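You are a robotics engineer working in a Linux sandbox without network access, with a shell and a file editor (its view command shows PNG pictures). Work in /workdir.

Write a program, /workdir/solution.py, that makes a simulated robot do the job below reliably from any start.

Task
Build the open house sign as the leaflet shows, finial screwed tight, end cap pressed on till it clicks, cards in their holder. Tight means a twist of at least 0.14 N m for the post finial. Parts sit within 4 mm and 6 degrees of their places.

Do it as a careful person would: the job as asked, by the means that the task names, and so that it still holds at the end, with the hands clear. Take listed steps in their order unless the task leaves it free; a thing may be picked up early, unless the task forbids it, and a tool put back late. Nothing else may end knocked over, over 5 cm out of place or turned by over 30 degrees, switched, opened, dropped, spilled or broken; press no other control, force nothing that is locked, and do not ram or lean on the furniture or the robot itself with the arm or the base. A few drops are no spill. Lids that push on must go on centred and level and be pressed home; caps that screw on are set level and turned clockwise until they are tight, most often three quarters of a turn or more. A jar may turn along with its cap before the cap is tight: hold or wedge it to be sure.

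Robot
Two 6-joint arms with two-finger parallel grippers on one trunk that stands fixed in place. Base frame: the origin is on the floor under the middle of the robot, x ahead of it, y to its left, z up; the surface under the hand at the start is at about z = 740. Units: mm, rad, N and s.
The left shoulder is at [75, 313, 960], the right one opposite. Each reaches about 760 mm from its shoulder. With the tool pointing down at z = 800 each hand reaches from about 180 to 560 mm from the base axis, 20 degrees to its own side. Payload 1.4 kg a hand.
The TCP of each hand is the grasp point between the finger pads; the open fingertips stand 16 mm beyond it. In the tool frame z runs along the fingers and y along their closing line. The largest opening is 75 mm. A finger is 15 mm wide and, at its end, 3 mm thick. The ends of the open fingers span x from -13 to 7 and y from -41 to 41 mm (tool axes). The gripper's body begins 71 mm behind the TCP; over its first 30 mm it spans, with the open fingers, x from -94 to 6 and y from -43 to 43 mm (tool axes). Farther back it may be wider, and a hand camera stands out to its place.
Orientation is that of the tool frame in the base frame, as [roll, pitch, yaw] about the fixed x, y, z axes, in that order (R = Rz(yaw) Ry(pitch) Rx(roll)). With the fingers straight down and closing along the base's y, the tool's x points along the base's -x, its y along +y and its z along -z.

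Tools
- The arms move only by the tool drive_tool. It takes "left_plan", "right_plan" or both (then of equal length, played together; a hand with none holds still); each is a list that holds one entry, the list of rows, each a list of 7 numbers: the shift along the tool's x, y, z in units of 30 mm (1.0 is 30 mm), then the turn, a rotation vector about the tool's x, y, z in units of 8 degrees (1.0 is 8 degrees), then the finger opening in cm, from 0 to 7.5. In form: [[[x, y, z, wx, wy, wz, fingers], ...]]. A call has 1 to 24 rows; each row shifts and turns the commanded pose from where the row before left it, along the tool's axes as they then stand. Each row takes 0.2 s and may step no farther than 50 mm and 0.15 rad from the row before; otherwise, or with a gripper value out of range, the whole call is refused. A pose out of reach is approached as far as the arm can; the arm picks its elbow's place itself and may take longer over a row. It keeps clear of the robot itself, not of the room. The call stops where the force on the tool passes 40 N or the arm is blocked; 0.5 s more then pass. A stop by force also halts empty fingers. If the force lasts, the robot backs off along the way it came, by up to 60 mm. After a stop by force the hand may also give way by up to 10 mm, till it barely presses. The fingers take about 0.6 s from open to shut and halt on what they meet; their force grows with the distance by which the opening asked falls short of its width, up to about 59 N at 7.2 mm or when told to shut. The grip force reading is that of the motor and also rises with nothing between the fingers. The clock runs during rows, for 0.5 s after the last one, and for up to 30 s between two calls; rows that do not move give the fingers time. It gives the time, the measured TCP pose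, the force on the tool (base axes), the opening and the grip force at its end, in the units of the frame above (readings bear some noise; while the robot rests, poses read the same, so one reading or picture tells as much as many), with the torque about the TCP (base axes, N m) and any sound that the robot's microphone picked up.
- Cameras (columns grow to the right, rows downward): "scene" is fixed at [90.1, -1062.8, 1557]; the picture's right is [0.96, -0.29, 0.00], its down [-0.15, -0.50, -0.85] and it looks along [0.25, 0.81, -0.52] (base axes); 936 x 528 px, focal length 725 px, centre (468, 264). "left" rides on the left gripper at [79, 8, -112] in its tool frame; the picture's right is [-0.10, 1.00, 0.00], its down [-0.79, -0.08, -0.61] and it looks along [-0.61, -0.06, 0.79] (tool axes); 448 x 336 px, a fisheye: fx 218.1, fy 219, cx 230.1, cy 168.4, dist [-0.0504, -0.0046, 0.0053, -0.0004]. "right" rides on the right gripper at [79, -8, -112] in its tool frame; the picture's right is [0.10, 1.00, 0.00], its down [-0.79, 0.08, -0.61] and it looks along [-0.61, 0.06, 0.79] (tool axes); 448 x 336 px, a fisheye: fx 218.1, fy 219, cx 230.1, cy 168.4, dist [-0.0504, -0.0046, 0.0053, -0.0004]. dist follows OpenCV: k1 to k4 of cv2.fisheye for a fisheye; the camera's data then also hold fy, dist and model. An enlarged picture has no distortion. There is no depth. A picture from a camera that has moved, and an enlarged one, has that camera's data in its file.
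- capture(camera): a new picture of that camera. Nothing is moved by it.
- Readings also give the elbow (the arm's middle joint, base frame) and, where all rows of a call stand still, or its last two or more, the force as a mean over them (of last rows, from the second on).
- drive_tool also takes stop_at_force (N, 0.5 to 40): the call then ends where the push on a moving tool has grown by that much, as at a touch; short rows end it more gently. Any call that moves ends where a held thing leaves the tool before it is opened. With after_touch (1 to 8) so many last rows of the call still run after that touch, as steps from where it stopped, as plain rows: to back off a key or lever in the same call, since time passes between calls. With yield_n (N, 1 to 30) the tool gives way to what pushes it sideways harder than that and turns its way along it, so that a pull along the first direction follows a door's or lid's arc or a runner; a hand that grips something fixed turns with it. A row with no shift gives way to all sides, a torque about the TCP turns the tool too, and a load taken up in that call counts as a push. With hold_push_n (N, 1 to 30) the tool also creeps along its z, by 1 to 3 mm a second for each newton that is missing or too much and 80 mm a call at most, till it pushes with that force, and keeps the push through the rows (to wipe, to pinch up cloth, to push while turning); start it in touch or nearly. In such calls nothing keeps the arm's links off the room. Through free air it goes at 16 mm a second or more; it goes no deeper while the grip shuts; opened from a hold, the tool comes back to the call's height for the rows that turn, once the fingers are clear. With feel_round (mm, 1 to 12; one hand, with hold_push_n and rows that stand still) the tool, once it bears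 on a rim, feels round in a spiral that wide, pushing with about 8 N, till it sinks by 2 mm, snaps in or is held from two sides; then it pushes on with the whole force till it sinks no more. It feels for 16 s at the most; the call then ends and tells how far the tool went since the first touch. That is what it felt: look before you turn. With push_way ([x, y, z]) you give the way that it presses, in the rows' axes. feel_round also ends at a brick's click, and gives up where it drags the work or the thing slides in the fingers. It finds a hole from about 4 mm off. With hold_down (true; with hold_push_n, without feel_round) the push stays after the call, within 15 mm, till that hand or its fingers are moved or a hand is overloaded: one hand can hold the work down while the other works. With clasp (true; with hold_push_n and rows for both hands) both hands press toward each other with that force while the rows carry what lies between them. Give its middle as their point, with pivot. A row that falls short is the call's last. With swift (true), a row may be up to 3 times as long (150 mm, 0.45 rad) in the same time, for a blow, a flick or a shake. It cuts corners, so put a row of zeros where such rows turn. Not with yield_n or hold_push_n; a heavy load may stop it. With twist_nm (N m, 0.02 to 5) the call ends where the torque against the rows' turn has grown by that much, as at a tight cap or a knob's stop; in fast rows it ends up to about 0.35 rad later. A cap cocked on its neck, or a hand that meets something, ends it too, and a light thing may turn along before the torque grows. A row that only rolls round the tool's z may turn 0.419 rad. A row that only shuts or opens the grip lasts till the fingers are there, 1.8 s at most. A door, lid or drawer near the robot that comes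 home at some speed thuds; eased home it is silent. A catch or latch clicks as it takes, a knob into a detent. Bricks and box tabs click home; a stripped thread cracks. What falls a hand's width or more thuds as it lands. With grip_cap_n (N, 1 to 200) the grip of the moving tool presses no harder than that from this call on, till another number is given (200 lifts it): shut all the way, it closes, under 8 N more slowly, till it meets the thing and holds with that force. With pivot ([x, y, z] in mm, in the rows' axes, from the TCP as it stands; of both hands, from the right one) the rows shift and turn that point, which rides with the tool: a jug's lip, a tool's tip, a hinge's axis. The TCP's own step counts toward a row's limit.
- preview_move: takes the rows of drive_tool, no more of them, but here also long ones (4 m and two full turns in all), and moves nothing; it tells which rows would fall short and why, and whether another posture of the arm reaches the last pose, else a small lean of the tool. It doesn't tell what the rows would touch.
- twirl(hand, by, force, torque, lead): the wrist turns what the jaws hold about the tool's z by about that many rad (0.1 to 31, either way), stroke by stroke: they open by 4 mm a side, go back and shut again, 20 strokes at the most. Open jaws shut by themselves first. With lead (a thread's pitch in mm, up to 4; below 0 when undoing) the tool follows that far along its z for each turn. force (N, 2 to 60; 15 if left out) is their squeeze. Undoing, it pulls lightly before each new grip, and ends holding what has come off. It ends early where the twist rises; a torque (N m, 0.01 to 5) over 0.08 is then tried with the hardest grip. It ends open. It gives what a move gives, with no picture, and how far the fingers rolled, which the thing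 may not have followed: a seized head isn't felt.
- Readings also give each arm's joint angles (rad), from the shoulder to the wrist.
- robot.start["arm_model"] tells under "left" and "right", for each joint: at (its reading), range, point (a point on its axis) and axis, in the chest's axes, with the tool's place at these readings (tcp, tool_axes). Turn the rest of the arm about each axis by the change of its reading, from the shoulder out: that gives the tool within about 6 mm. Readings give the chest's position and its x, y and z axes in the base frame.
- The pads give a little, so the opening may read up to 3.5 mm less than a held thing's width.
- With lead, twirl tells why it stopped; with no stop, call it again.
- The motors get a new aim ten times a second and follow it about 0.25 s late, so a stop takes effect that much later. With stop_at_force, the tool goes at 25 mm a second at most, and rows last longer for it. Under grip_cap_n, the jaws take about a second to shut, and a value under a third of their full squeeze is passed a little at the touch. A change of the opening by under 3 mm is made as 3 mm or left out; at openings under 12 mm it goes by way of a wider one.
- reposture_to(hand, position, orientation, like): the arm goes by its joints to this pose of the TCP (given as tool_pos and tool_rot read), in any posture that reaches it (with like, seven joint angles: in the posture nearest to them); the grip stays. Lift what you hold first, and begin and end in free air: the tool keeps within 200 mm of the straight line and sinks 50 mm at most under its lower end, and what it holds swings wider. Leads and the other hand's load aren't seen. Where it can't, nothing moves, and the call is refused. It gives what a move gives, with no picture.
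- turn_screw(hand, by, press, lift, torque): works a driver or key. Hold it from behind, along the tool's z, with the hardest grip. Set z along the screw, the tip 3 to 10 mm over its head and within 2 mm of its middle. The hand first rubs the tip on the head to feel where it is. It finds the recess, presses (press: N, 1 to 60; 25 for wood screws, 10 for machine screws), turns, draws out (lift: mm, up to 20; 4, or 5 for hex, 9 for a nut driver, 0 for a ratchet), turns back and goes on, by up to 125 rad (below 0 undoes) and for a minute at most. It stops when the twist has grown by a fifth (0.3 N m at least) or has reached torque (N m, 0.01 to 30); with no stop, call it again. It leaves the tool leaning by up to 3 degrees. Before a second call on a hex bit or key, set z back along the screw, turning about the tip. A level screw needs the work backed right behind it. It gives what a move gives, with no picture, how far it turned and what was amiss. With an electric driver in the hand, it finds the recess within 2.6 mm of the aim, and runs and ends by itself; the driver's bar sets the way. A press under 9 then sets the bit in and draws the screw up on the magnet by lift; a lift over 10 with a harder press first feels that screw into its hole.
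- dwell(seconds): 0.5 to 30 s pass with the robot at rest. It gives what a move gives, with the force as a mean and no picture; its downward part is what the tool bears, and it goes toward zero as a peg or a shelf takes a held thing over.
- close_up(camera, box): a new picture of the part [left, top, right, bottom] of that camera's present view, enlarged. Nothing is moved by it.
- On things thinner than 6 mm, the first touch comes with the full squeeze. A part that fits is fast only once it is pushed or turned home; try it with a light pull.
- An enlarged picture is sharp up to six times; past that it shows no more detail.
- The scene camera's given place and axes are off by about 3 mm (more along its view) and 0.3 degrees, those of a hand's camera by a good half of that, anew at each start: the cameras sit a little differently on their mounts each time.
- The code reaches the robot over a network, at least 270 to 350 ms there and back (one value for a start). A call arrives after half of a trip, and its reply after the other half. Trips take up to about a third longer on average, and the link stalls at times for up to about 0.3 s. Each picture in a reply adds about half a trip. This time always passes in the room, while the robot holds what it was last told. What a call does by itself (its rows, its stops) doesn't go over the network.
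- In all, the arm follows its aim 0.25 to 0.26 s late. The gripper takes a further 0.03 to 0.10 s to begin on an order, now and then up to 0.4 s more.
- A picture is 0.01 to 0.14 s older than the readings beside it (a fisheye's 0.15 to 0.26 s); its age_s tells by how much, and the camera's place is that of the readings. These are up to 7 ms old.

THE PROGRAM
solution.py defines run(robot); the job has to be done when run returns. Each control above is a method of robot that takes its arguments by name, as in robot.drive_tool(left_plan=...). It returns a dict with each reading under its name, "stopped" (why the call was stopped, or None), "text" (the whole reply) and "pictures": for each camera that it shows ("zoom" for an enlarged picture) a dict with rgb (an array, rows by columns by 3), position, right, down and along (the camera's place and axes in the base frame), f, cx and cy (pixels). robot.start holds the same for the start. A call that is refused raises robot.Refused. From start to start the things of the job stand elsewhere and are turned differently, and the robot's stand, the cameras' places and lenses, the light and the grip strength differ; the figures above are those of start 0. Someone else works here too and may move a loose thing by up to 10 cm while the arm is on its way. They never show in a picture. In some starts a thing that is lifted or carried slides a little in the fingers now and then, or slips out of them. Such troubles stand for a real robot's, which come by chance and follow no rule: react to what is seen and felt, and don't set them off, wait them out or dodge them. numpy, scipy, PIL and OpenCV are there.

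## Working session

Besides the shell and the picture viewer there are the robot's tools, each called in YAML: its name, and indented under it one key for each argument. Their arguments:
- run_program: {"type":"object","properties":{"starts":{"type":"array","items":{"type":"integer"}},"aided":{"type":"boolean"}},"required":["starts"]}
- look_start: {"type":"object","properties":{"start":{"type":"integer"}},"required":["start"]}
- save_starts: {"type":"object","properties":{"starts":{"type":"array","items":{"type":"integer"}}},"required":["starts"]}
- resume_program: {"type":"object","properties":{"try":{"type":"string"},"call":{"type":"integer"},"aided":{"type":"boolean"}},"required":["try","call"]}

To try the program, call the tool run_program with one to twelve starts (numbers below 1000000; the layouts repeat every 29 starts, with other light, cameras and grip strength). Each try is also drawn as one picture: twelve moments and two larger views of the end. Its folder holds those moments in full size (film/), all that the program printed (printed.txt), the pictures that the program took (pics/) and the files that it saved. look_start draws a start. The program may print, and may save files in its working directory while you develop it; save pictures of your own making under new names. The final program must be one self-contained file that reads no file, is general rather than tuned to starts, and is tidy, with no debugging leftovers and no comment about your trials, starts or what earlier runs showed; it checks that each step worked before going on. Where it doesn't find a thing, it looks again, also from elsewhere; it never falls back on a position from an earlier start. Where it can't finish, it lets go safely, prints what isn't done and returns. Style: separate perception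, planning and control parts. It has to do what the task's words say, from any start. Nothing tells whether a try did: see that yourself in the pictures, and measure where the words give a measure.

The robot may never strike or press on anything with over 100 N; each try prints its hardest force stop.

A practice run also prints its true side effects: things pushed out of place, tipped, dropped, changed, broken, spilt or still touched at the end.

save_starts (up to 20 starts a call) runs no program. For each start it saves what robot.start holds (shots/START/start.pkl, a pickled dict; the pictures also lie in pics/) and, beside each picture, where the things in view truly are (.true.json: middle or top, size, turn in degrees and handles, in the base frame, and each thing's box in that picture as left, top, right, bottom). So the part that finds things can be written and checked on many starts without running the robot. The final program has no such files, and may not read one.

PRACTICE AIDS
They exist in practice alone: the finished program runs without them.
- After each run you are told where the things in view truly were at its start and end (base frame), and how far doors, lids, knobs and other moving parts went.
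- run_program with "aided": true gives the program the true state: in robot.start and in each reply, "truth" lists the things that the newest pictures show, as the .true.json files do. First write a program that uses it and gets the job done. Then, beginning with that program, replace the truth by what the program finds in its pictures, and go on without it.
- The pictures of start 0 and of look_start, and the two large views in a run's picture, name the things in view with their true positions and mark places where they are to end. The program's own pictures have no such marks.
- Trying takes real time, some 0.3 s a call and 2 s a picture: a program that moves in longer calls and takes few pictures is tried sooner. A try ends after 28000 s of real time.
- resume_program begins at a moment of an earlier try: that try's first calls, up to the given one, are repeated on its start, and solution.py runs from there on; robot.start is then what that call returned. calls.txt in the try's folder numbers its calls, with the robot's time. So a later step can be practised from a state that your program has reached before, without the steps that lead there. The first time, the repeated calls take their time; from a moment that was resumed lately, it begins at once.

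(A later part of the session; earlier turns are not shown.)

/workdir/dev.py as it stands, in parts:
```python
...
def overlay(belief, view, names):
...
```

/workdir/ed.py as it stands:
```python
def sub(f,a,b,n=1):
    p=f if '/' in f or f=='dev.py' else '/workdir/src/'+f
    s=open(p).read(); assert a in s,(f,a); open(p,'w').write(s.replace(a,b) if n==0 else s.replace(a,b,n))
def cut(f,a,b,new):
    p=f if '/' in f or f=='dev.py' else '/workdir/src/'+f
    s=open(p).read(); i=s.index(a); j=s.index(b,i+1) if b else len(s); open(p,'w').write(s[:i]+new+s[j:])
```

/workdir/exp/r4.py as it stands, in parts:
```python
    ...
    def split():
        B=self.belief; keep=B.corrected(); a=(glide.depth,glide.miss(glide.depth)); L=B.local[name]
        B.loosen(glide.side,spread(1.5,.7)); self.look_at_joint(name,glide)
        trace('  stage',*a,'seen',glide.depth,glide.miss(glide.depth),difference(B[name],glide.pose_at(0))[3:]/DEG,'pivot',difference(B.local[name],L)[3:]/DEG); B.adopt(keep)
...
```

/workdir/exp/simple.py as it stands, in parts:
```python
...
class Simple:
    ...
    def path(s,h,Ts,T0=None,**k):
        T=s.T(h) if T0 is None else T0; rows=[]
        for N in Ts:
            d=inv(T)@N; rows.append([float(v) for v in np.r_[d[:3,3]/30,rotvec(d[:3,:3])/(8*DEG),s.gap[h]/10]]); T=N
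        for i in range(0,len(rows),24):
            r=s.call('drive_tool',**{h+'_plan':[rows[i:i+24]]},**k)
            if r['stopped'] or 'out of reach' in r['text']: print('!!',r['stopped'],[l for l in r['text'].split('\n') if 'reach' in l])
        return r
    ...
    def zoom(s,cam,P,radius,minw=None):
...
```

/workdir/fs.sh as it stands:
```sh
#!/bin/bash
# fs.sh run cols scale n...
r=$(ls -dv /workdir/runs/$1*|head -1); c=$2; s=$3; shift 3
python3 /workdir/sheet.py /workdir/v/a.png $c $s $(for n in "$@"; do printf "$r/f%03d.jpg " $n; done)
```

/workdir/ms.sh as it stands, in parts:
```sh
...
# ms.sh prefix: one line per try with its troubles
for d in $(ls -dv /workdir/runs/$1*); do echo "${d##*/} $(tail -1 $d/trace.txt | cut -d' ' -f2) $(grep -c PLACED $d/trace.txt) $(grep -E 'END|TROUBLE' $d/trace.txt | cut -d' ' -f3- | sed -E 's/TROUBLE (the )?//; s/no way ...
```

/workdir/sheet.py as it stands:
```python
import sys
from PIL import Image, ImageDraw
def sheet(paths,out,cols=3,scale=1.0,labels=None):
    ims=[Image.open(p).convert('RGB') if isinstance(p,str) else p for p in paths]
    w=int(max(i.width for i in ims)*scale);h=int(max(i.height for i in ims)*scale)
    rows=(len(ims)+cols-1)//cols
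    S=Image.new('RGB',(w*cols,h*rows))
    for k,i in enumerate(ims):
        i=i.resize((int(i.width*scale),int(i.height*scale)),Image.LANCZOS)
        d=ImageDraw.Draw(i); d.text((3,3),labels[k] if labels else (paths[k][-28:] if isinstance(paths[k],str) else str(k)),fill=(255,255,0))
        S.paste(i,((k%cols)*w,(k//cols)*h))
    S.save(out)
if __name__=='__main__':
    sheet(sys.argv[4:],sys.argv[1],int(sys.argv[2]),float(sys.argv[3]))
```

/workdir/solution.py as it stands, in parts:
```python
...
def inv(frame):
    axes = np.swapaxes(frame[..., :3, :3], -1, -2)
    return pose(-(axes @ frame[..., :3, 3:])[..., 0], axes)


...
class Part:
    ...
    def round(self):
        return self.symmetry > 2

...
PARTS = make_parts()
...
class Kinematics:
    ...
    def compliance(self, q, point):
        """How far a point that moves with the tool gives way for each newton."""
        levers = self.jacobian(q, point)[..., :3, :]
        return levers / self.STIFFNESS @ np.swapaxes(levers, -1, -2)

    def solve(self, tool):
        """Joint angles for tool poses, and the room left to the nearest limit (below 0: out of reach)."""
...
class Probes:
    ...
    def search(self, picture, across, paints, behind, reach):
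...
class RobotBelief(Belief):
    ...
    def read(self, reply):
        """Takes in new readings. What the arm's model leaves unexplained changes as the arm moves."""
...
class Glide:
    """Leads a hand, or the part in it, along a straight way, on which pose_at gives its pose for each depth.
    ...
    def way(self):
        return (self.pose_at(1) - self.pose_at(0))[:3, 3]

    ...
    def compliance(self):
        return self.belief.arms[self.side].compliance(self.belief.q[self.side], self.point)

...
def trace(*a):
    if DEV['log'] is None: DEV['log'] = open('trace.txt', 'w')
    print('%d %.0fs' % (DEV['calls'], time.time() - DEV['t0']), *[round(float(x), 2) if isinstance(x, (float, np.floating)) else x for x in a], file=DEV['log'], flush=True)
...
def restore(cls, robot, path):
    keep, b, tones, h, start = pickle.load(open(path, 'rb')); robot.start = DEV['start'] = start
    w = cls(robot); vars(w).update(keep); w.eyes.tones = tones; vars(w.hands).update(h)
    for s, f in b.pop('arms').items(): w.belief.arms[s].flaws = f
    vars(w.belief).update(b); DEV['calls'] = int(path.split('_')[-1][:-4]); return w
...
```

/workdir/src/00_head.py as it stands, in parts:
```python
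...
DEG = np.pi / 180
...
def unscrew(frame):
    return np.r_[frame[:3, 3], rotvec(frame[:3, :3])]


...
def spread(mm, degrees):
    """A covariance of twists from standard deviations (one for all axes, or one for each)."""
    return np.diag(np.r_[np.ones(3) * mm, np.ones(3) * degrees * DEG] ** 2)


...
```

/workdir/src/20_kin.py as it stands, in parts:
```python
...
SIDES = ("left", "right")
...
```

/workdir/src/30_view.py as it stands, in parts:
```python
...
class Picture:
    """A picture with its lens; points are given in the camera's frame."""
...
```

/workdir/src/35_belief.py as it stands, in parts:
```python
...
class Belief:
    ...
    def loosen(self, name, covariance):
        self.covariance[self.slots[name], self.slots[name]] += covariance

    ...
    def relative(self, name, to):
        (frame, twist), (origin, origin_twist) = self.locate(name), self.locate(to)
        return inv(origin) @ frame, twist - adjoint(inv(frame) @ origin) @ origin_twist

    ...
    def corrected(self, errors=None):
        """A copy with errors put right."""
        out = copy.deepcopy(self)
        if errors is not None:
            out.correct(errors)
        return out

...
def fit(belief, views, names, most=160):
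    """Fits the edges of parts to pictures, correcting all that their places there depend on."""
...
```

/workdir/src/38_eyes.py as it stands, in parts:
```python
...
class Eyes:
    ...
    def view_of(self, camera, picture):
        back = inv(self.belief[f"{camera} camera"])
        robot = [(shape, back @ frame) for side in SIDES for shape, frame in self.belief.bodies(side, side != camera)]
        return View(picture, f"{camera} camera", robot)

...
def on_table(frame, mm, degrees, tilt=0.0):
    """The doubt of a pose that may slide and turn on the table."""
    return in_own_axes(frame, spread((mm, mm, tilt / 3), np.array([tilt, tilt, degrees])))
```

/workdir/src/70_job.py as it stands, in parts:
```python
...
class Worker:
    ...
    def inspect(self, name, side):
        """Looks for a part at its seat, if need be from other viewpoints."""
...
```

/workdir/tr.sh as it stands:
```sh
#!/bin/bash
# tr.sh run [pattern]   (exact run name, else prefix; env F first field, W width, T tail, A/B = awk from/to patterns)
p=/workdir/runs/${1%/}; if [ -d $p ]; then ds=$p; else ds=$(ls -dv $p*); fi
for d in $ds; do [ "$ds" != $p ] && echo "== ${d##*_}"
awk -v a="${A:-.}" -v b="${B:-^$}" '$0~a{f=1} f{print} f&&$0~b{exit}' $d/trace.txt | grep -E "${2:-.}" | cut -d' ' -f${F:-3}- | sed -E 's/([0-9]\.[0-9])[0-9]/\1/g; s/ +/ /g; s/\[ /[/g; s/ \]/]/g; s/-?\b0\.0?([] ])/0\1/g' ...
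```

```bash
cd /workdir && A='heard: snap' B='brace' W=100 ./tr.sh 039_start3 . ; for s in 7 1 2 5 13; do echo == $s; grep -A1 -E "heard" runs/039_start$s/trace.txt | cut -d' ' -f3- | sed -E 's/ +/ /g' | cut -c1-90 | grep -v '^--' | head -8; done; A='heard: snap' B='PLACED cap|TROUBLE' W=100 ./tr.sh 039_start7 'seen|released|MOVE|fit' | head -8
```

```text
TEXT drive_tool heard: snap
cap 46 16.8 [-2.5 -0.2 7.2] [[2.8, 22.7, 3.5], [-1.6, -13.7, -0.2]]
fit#195 base++++ n854 f55 w57 moved 3.1mm 0.5deg
fit#196 cap n186 f70 w45 moved 0.5mm 1.3deg
seen 10.8 [0 0 0.5] [0.3 1.0 -0.2]
released at [-0.8 -0.3 -2.5 0.1 0.4 -1.0]
fit#197 base++++ n871 f56 w50 moved 2.5mm 0.4deg
fit#198 cap n193 f57 w44 moved 4.2mm 1.2deg
checkpoint cap place
MOVE reseat cap -2.9 3.3 0.0
fit#199 base++++ n897 f57 w48 moved 0.8mm 0.2deg
steer -30.0 [-0.9 -0.3 -2.3] [-0.1 0.5 -0.1]
steer -30.0 [0.1 0.2 -1.6] [0 0.5 -0.2]
steer -16 [-0.1 -0.9 0.3] [-0.3 0.4 0]
steer -6 [0.2 -0.6 0.6] [-0.4 0.3 0]
fit#200 base++++ n879 f60 w50 moved 2.4mm 0.3deg
steer 0 [-1.3 0.1 -0.5] [-0.9 0.4 -0.1]
steer 0 [0.3 1. 1.4] [-0.4 -0.1 0]
steer 0 [0.5 0.2 1.6] [-0.4 -0.1 -0.1]
gap 29.0 29.8
brace 4.4 0.8
== 7
TEXT drive_tool heard: snap
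cap 42 18.06 [-2.99 -0.22 9.18] [[-4.3, 20.4, -2.2], [5.2, -14.6, -1.8]]
TEXT drive_tool heard: pop
fit#183 base n315 f50 w7 moved 1.4mm 1.3deg
TEXT drive_tool heard: snap
cap 46 17.85 [-1.28 -0.15 6.06] [[-6.5, 23.4, 0.1], [4.5, -19.7, -2.5]]
== 1
TEXT drive_tool heard: snap
cap 32 15.85 [-3.5 -0.27 5.11] [[-3.1, 18.4, 3.1], [0.4, -13.6, -1.1]]
TEXT drive_tool heard: thud | stopped in row 1 (right hand): the held thing left the tool;
TROUBLE a move was stopped: stopped in row 1 (right hand): the held thing left the tool; t
== 2
TEXT drive_tool heard: snap
cap 32 14.27 [-3.79 0.44 3.13] [[2.7, 17.7, 1.6], [1.6, -9.3, -1.7]]
== 5
TEXT drive_tool heard: snap
cap 37 14.32 [-5.88 0.29 0.87] [[4.0, 21.8, 4.0], [4.0, -11.9, -2.3]]
== 13
TEXT drive_tool heard: snap
cap 42 16.64 [-5.83 0.95 4.4 ] [[13.9, 19.1, 0.0], [-4.6, -11.5, -1.2]]
fit#173 base++++ n789 f64 w53 moved 1.0mm 0.5deg
fit#174 cap n168 f65 w46 moved 0.3mm 4.6deg
seen 10.7 [0 0 0.5] [1.0 0.2 0.9]
released at [-1.4 -0.4 -2.6 -0.9 1. -0.5]
fit#175 base++++ n758 f60 w59 moved 3.4mm 0.5deg
fit#176 cap n205 f55 w26 moved 4.9mm 0.1deg
MOVE reseat cap -2.1 3.8 0.0
fit#177 base++++ n780 f62 w55 moved 1.1mm 0.1deg
```

```bash
cd /workdir && for s in 1 3; do A='MOVE post place' B='ENTERED post' W=100 ./tr.sh 039_start$s 'edge|press|seen|steer -2.5'; echo; done;  A='MOVE post place' B='ENTERED post' W=100 H=30 ./tr.sh 039_start9 'edge|press|seen|steer -2.5'
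```

```text
seen -11.6 [-1.7 4.4 0] [0.8 0.7 0.3]
seen -12.8 [0.6 -2.7 0] [-0.6 0 -0.1]
steer -2.5 [-3.6 0.1 -2.6] [-0.1 0.9 -0.1]
steer -2.5 [-2.3 0 -2.6] [-0.1 0.7 0]
steer -2.5 [2.6 -2.6 2.2] [-0.6 -0.1 0]
steer -2.5 [-2.2 0.5 -2.3] [-0.1 0.5 0]
edge [14. 14. 0] -> 1.9 [6.8 -3.5 0]
press 5.9 2.5 1.5 -> 2.5 [5.5 -1.5 0] [-0.6 -1.0 0] [-5.6, 3.8, 3.7]
seen 0.4 [6.0 -0.4 0] [-0.2 -0.9 0]
seen -7.6 [2.1 1.7 0] [0.2 -0.1 0]
steer -2.5 [0.3 0 -1.1] [0.1 -0.2 -0.1]
edge [14. 14. 0] -> 1.7 [6.1 -4.4 0]
press 5.7 2.5 1.5 -> 1.2 [5.0 -3.9 0] [-0.5 -1.2 0] [-6.1, 3.6, 0.9]
seen -0.3 [6.0 -3.5 0] [-0.4 -1.2 0]
seen -8.0 [-1.1 -0.6 0] [0.2 0.4 0]
steer -2.5 [-0.1 0.7 -1.2] [0.2 0.3 0.1]
edge [14. -14. 0] -> 8.1 [0.9 1.4 0]
seen 7.8 [-0.1 -0.1 0] [0.3 0 0]

seen -13.4 [0.1 5.9 0] [0.2 0.3 0.2]
seen -8.9 [-1.8 -2.1 0] [-0.1 0.4 -0.6]
steer -2.5 [-0.3 -0.4 -1.6] [-0.1 0.3 -0.3]
edge [14. 14. 0] -> 0.2 [11.8 -3.3 0]
press 4.2 2.5 1.5 -> 1.5 [9.8 -2. 0] [-0.5 -1.5 -0.2] [-4.0, 1.3, 1.0]
seen -1.3 [10.3 -1.8 0] [-1.0 -1.9 -0.1]
seen -9.1 [2.2 2.1 0] [0.6 0 -0.2]
steer -2.5 [1.6 1.6 -3.0] [0.3 -0.3 -0.1]
steer -2.5 [1.3 1.6 -1.8] [0.3 -0.4 0]
steer -2.5 [0.2 0.8 -1.8] [0.3 -0.3 -0.1]
edge [14. 14. 0] -> 1.0 [5.5 -4.0 0]
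press 5.0 2.5 1.5 -> 1.5 [2.4 -3.7 0] [-0.3 -1.0 -0.2] [-4.4, 0.3, 2.3]
seen -1.2 [3.3 -3.6 0] [-1.0 -1.3 -0.1]
seen -12.0 [-3.1 -0.1 0] [0.1 0.4 -0.1]
steer -2.5 [-0.1 -0.3 0.6] [0 0 0]
edge [14. -14. 0] -> 10.2 [1.1 1.1 0]
seen 11.1 [-0.2 -0.4 0] [0 -0.5 -0.3]

seen -15.2 [-4.2 1.5 0] [0.2 0.1 1.3]
seen -6.0 [-1.4 -3.4 0] [-0.6 0.5 0.2]
steer -2.5 [3.8 0.6 2.1] [-0.2 -0.8 0]
steer -2.5 [4.6 -0.2 2.6] [0 -1.0 -0.1]
steer -2.5 [4.8 0.5 2.2] [0.3 -0.9 0]
steer -2.5 [3.2 1.8 2.8] [0.4 -0.7 -0.1]
edge [-14. 14. 0] -> -1.8 [7.5 1.5 0]
press 2.1 2.5 1.5 -> -2.4 [4.8 2.8 0] [0.3 -1.1 -0.2] [1.5, 2.5, 6.9]
seen -5.4 [4.3 1.0 0] [0.3 -0.2 -0.2]
seen -5.0 [-6.5 -2.7 0] [-0.2 2.0 0.1]
steer -2.5 [1.6 0.2 2.0] [-0.1 -0.6 -0.1]
steer -2.5 [1.6 0.3 1.7] [-0.1 -0.6 -0.1]
steer -2.5 [1.9 0.2 1.5] [0 -0.9 -0.1]
steer -2.5 [1.8 0.4 1.4] [0 -0.9 -0.1]
edge [-14. 14. 0] -> -2.4 [6.5 -2.1 0]
press 1.5 2.5 1.5 -> -2.5 [4.9 0 0] [0 -1.2 -0.5] [-5.0, -4.6, 3.3]
seen -6.2 [-1.2 0 0] [0.5 2.4 -0.2]
seen -6.4 [-4.3 -1.3 0] [0.2 1.2 0.6]
steer -2.5 [0.1 1.9 1.3] [0.3 -0.1 0]
steer -2.5 [1.1 0.6 0.6] [0.2 -0.2 -0.2]
steer -2.5 [1.5 1. 1.] [0.3 -0.3 -0.2]
steer -2.5 [3.2 2. 2.2] [0.5 -0.9 -0.4]
edge [14. 14. 0] -> -2.0 [8.9 3.5 0]
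press 1.9 2.5 1.5 -> -3.4 [6.3 3.0 0] [0.9 -1.7 -0.5] [1.3, 2.8, 7.3]
seen -2.4 [7.1 0.8 0] [1.1 -1.7 -0.5]
seen -5.3 [-2.9 -1.0 0] [-0.1 0.8 0.5]
steer -2.5 [1. 2.4 1.6] [0.3 -0.1 0.4]
steer -2.5 [3.2 0.6 2.1] [0.4 -0.4 0]
steer -2.5 [5.1 1.5 3.2] [0.6 -1.1 -0.1]
steer -2.5 [4.1 2.3 1.9] [0.5 -1.0 0]
```

```bash
cd /workdir && cat > exp/cp.py <<'E'
import sys,pickle,glob,re,os; sys.path.insert(0,'/workdir')
import solution as S
from solution import *
class R0:
    class Refused(Exception): pass
def load(run,call):
    return restore(Worker,R0(),f'/workdir/runs/{run}/cp_{call}.pkl')
E
cat > exp/t12.py <<'E'
from cp import *
for part in sys.argv[2:]:
  for d in sorted(glob.glob('/workdir/runs/'+sys.argv[1])):
    L=open(d+'/trace.txt').read().split('\n')
    for i,l in enumerate(L):
        if l.endswith(f'checkpoint {part} lined up'):
            try: w=load(os.path.basename(d),l.split()[0])
            except Exception as e: continue
            B=w.belief; side=B.parent[part]; P=PARTS[part]
            g=Glide(w.hands,side,part,functools.partial(w.on_way_in,part),P.noses[0])
            k=np.linalg.solve(g.compliance,g.way); b=(k/(k@g.way))@g.pose_at(0)[:3,:3]
            out=[]
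            for m in L[i+1:]:
                if ' edge ' in m:
                    c=np.array(re.search(r'\[(.*?)\]',m).group(1).split(),float); out.append('%+.1f'%(np.sign(c)@b))
                if 'ENTERED' in m: out.append('OK'+m.split()[-1]); break
                if 'TROUBLE' in m: out.append('X'); break
            print(part,os.path.basename(d)[1:].replace('start',''),side[0],'at',inv(B.local[part])[:3,3].round(),'b',b.round(1),'c%.1f'%(g.way@g.compliance@g.way),*out[:5],out[-1] if len(out)>5 else '')
            break
E
cd exp && python3 t12.py '03[5-9]*' post 2>&1 | sed -E 's/ +/ /g' | tail -32; cd ..; grep -n -m3 -B2 "seen -5.4\|seen -6.2" runs/039_start9/trace.txt | grep -E "post n" | cut -c1-60
```

```text
post 35_12 r at [ 7. -0. 121.] b [-0.8 0.2 -1. ] c2.0 +1.0 OK0 
post 35_39 l at [ -8. -0. 124.] b [ 0.5 0.1 -1. ] c2.0 +0.7 OK0 
post 36_0 l at [ -8. -1. 189.] b [ 0.4 0.1 -1. ] c1.8 +0.5 OK0 
post 36_8 r at [ 7. -0. 120.] b [-0.8 0.2 -1. ] c1.8 +1.1 OK0 
post 37_0 l at [-17. -0. 188.] b [ 0.4 0.1 -1. ] c1.9 +0.5 +0.5 +0.4 OK2 
post 37_10 l at [ -8. -0. 165.] b [ 0.5 0.1 -1. ] c2.0 +0.6 OK0 
post 37_11 l at [ 1. -7. 189.] b [ 0. 0.6 -1. ] c2.7 +0.6 OK0 
post 37_8 r at [ -0. -5. 119.] b [-0.2 1.2 -1. ] c2.7 +1.4 OK0 
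post 38_0 l at [ -9. -1. 189.] b [ 0.4 0.1 -1. ] c1.8 +0.5 OK0 
post 38_1 l at [ -8. -0. 144.] b [ 0.6 0.1 -1. ] c2.3 +0.7 OK0 
post 38_4 r at [ 9. 0. 104.] b [-0.7 0.2 -1. ] c2.0 +0.9 OK0 
post 38_8 r at [ -0. 1. 119.] b [-0.1 0.5 -1. ] c2.0 +0.6 OK0 
post 39_0 l at [ -7. -1. 190.] b [ 0.4 0.1 -1. ] c1.8 +0.5 +0.5 +0.3 OK2 
post 39_1 l at [ -8. -0. 144.] b [ 0.6 0.1 -1. ] c2.2 +0.7 +0.7 +0.4 OK2 
post 39_13 r at [ 9. -0. 103.] b [-0.6 0.1 -1. ] c2.0 +0.7 OK0 
post 39_2 r at [ 10. -0. 124.] b [-0.8 0.2 -1. ] c1.9 +1.0 OK0 
post 39_3 l at [ -8. 0. 164.] b [ 0.4 0.1 -1. ] c1.7 +0.5 +0.5 +0.4 OK2 
post 39_5 l at [ -8. -0. 166.] b [ 0.6 0.1 -1. ] c2.5 +0.5 OK0 
post 39_7 l at [ -7. 1. 125.] b [ 0.5 0.1 -1. ] c1.6 +0.6 +0.6 +0.4 OK2 
post 39_9 r at [ -3. -4. 104.] b [-0.1 0.7 -1. ] c2.8 +0.8 +0.8 +0.6 +0.6 -0.6 X
319-449 900s fit#232 post n471 f44 w26 moved 0.6mm 1.0deg
334-471 946s fit#236 post n470 f41 w23 moved 0.4mm 3.7deg
522-723 1429s fit#308 post n301 f62 w53 moved 0.6mm 1.1deg
```

```bash
cd /workdir && ./fs.sh 039_start9 1 0.55 230 232; ./tr.sh 039_start9 'MOVE|TROUBLE|BASE|slide|ENTERED' | uniq -c | cut -c6-110 | head -50
```

```text
 1 BASE [0 0 -6.]
 1 MOVE holder shove None inf 2.0 staging
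 1 TROUBLE no way is found to bring the holder to its place
 1 MOVE holder shove None inf 2.0 staging
 1 TROUBLE no way is found to bring the holder to its place
 1 MOVE holder shove None inf 2.0 staging
 1 TROUBLE no way is found to bring the holder to its place
 1 MOVE post take left 9.9 
 1 MOVE post hand over left 8.5 
 1 MOVE post place right 0 
 1 TROUBLE the post doesn't go in
 1 MOVE post hand over right 12.1 
 1 MOVE post place left 0 
 1 TROUBLE the post doesn't go in
 1 MOVE post place left 0 
 1 ENTERED post 2
 1 MOVE arm take right 9.7 
 1 MOVE arm hand over right 7.0 
 1 MOVE arm place left 0.3 
 1 ENTERED arm 2
 1 MOVE holder shove None inf 2.0 staging
 1 TROUBLE no way is found to bring the holder to its place
 1 MOVE holder shove None inf 2.0 staging
 1 TROUBLE no way is found to bring the holder to its place
 1 MOVE holder shove None inf 2.0 staging
 1 TROUBLE no way is found to bring the holder to its place
 1 slide [0.2 -4.9 -2.6 0.1 -0.1 -1.8] [-10.3, -3.5, 2.4]
 1 slide [-1.9 -5.2 -2.8 0 0 -1.3] [-9.4, -1.0, 2.2]
 1 slide [-1.5 -4.8 -2.1 0 0 -1.3] [-2.5, 7.1, 1.3]
 1 slide [-2.5 -4.2 -2.0 0 0 -1.0] [-6.9, 4.6, 1.8]
 1 slide [4.4 -1.5 -2.8 0.3 -0.3 -0.5] [-12.2, -3.9, 4.3]
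 1 slide [0.8 -1.3 -3.2 0.4 -0.3 -0.4] [-11.1, -4.3, 1.0]
 1 MOVE peg take right 14.6 2.0 
 1 MOVE peg set down right 12.7 2.0 
 1 MOVE peg take left 4.9 2.0 
 1 MOVE peg place left 2.7 
 1 TROUBLE the peg doesn't go in
 1 MOVE peg place left 3.4 
 1 TROUBLE the peg doesn't go in
 1 MOVE peg place left 4.0 
 1 TROUBLE the peg doesn't go in
 1 MOVE peg place left 4.1 
 1 ENTERED peg 0
 1 MOVE panel take left 9.7 
 1 MOVE panel hand over left 9.2 
 1 MOVE panel place right 1.3 
 1 ENTERED panel 0
 1 TROUBLE the panel doesn't go home
 1 MOVE panel hand over right 21.9 
 1 MOVE panel place left 1.9 
```

View /workdir/v/a.png

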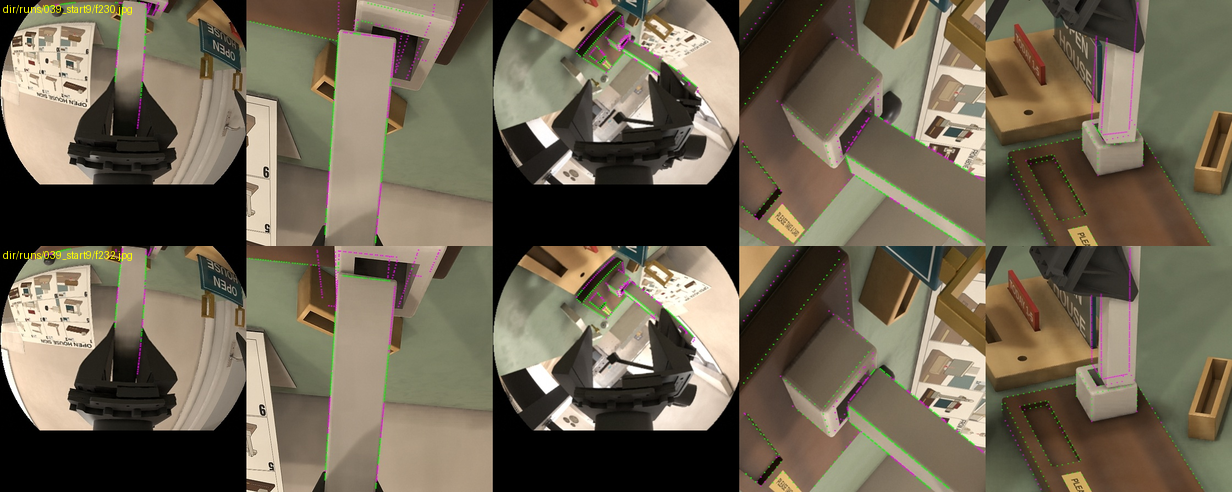

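```bash
cd /workdir && A='MOVE post take' B='edge' W=70 F=1 ./tr.sh 039_start9 'fit.*base|checkpoint|MOVE' | cut -d' ' -f1,3-; cat runs/039_start9/pics/449_zoom.json | tr -d ' \n' | cut -c1-420; echo; python3 - <<'E'
import re,glob,numpy as np
for d in sorted(glob.glob('/workdir/runs/039_*')):
    v=[tuple(map(int,m)) for m in re.findall(r'fit#\d+ base\+* n(\d+) f(\d+) w(\d+)',open(d+'/trace.txt').read())]
    f=np.array([x[1] for x in v if x[0]>300]); print(d[-8:],len(f),np.percentile(f,[2,10,25,50,75]).round())
E
```

```text
386 MOVE post take left 9.9 
389 fit#217 base n67 f75 w52 moved 14.1mm 0.4deg
394 fit#219 base n80 f63 w45 moved 2.7mm 0.2deg
400 fit#221 base n82 f59 w46 moved 2.1mm 0.3deg
400 checkpoint post take
400 MOVE post hand over left 8.5 
421 fit#225 base n383 f78 w31 moved 5.9mm 0.6deg
421 checkpoint post hand over
421 MOVE post place right 0 
424 checkpoint post lined up
429 fit#227 base n314 f47 w18 moved 3.3mm 0.3deg
437 fit#229 base n350 f46 w17 moved 3.2mm 0.3deg

9_start0 158 [33. 48. 50. 53. 57.]
9_start1 110 [46. 49. 55. 68. 75.]
_start13 106 [53. 60. 64. 66. 69.]
9_start2 98 [50. 53. 60. 65. 72.]
9_start3 116 [43. 54. 57. 60. 62.]
9_start5 92 [40. 41. 44. 64. 71.]
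9_start7 97 [54. 58. 62. 65. 69.]
9_start9 167 [31. 47. 53. 62. 68.]cat: runs/039_start9/pics/449_zoom.json: No such file or directory
```

```bash
cd /workdir && sed -n 423,430p runs/039_start9/calls.txt | tr '\n' ';'; ls runs/039_start9/pics | grep -E '^42[0-9].*png' | tr '\n' ' '; cat >> exp/cp.py <<'E'
import json
from PIL import Image
def pic(run,call):
    f=glob.glob(f'/workdir/runs/{run}/pics/{call:03d}_*.png')[0]
    return {**json.load(open(f[:-3]+'json')),'rgb':np.array(Image.open(f).convert('RGB'))}
def show(B,views,names,out='/workdir/v/a.png',sc=.6):
    cv2.imwrite(out,cv2.resize(np.hstack([overlay(B,v,names) for v in views])[...,::-1],None,fx=sc,fy=sc,interpolation=cv2.INTER_AREA))
E
python3 -c "
import json,glob
f=sorted(glob.glob('/workdir/runs/039_start9/pics/42*zoom.json'))[-1]; print(f,list(json.load(open(f))))"
```

```text
423 539.8 s drive_tool;424 544.5 s drive_tool;425 544.9 s capture;426 545.4 s close_up;427 545.9 s capture;428 546.4 s close_up;429 546.9 s close_up;430 549.5 s drive_tool;420_zoom.png 423_left.png 424_zoom.png 428_left.png 429_zoom.png /workdir/runs/039_start9/pics/429_zoom.json ['position', 'right', 'down', 'along', 'f', 'cx', 'cy', 'age_s']
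```

```bash
cd /workdir && PYTHONPATH=/workdir python3 - <<'E'
from ed import *
s=open('/workdir/exp/cp.py').read()
s=s.replace("""    f=glob.glob(f'/workdir/runs/{run}/pics/{call:03d}_*.png')[0]
""","""    calls=[int(l.split()[0]) for l in open(f'/workdir/runs/{run}/calls.txt') if 'capture' in l or 'close_up' in l]
    fs=sorted(glob.glob(f'/workdir/runs/{run}/pics/*.png'),key=lambda f:int(os.path.basename(f).split('_')[0]))
    f=fs[len(fs)-len(calls)+calls.index(call)]
""")
s+='''def views_at(w,run,call,cams):
    return [w.eyes.view_of(c,Picture(pic(run,call+k),np.median(w.eyes.tones[c],0))) for k,c in enumerate(cams)]
'''
open('/workdir/exp/cp.py','w').write(s)
E
cat > exp/t13.py <<'E'
from cp import *
w=load('039_start9',424); B=w.belief; V=views_at(w,'039_start9',425,['right','right','left','left','scene'])
U=np.r_[[DEG]*6,1,1,1,[DEG]*7]
for h in SIDES:
    s=B.slots[h+' arm']; print(h,(B.arms[h].flaws/U).round(1),(np.sqrt(np.diag(B.covariance)[s])/U).round(2), B.q[h])
    f,t=B.relative('base',h+' camera'); print(np.sqrt(np.diag(t@B.covariance@t.T))/(1,1,1,DEG,DEG,DEG))
for mm,dg in((0,0),(4,1)):
    T=B.corrected()
    for h in SIDES: T.loosen(h,spread(mm,dg))
    T.loosen('base',on_table(B['base'],.2,.06))
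    s=fit(T,V,['base']); print(mm,s.expected,s.found,s.weakest,[unscrew(s.belief.local[h])/(1,1,1,DEG,DEG,DEG) for h in SIDES])
show(s.belief,V,['base','post'])
E
cd exp; python3 t13.py | sed -E 's/ +/ /g'
```

```text
left [ 0.7 1.2 -1.6 0.7 0.5 0.3 -1.3 -12.6 2.8 0.3 -0.5 0. -0. 0. 0.5 1.4] [0.19 0.35 0.31 0.26 0.1 0.23 1.86 1.69 1.19 0.12 0.17 0.1 0.02 0.03 0.2 0.3 ] [-0.02 0.45 0.58 -0.22 -0.94 1.63]
[1.47 1.64 1.63 0.28 0.24 0.25]
right [-0.1 -0.6 1. 4.4 1.3 1.8 20.9 -4.5 -4.6 -0.2 -1.6 -0. 0.1 0.1 0.6 1. ] [0.21 0.38 0.33 0.25 0.14 0.26 1.67 1.74 1.43 0.13 0.18 0.1 0.02 0.03 0.16 0.39] [ 0.73 0.87 -0.44 0.15 -0.62 0.41]
[1.59 1.48 1.49 0.26 0.24 0.23]
0 315.49997 0.47523955 0.18404023703766614 [array([-0.72, -1.04, 0.47, 0.18, -0.47, -0.13]), array([ 0.51, 0.18, -0.1 , -0. , 0.09, 0.13])]
4 331.49997 0.5597713 0.260764262473702 [array([ 0.3 , -2.54, 6.26, 0.94, -1.57, -1.71]), array([ 0.89, -4.39, 2.18, 0.56, 0.94, 0.19])]
```

View /workdir/v/a.png

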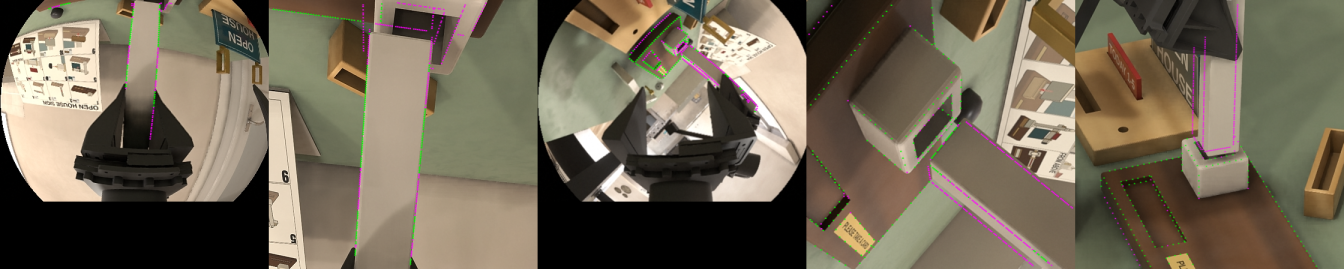

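```bash
cd /workdir && cp -r src old/src_039 && PYTHONPATH=/workdir python3 - <<'E'
from ed import *
import inspect,ed; print(inspect.getsource(ed))
E
cat > exp/t13.py <<'E'
from cp import *
import time
w=load('039_start9',424); B=w.belief; V=views_at(w,'039_start9',425,['right','right','left','left','scene'])
def rep(t,s): print(t,'n%d f%.2f w%.2f'%(s.expected,s.found,s.weakest), unscrew(inv(s.belief['base']@PARTS['post'].seat)@s.belief['post'])/(1,1,1,DEG,DEG,DEG))
for names in (['base'],['post'],['base'],['base','post']):
  T=B.corrected()
  if names==['post']: T.loosen('post',spread(1,1))
  s=fit(T,V,names); rep(names,s)
  for h in SIDES:
    T=s.belief.corrected(); T.loosen(h+' arm',np.diag((.6*T.FLAW_DOUBTS)**2)); t0=time.time()
    t=fit(T,V,names); rep(h+' %.1fs'%(time.time()-t0),t)
    if t.found>s.found+.04: s=t
  B=s.belief
show(s.belief,V,['base','post'])
E
cd exp; python3 t13.py | sed -E 's/ +/ /g'
```

```text
def sub(f,a,b,n=1):
    p=f if '/' in f or f=='dev.py' else '/workdir/src/'+f
    s=open(p).read(); assert a in s,(f,a); open(p,'w').write(s.replace(a,b) if n==0 else s.replace(a,b,n))
def cut(f,a,b,new):
    p=f if '/' in f or f=='dev.py' else '/workdir/src/'+f
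    s=open(p).read(); i=s.index(a); j=s.index(b,i+1) if b else len(s); open(p,'w').write(s[:i]+new+s[j:])

['base'] n318 f0.48 w0.19 [-1.59 -4.95 55.51 -0.62 0. 0.1 ]
left 0.1s n326 f0.55 w0.21 [-1.73 -4.93 55.56 -0.64 0.04 0.08]
right 0.2s n340 f0.65 w0.48 [10.51 4.17 47.37 -0.51 -0.28 0.1 ]
['post'] n499 f0.58 w0.16 [10.68 -0.79 48.54 -1.6 -0.24 -0.59]
left 0.1s n496 f0.59 w0.24 [10.72 -0.85 48.5 -1.64 -0.23 -0.67]
right 0.1s n513 f0.62 w0.45 [10.33 -0.69 53.42 -1.6 0.06 -0.72]
['base'] n328 f0.51 w0.28 [10.31 -0.7 53.38 -1.63 0.22 -1.18]
left 0.1s n327 f0.52 w0.29 [10.3 -0.71 53.38 -1.64 0.25 -1.22]
right 0.1s n320 f0.67 w0.49 [10.45 -0.43 48.6 -1.32 -0.19 -0.1 ]
['base', 'post'] n820 f0.61 w0.50 [10.52 -0.73 48.78 -1.53 -0.16 -0.21]
left 0.2s n823 f0.61 w0.49 [10.52 -0.76 48.76 -1.56 -0.15 -0.29]
right 0.2s n823 f0.61 w0.49 [10.53 -0.79 48.78 -1.58 -0.14 -0.27]
```

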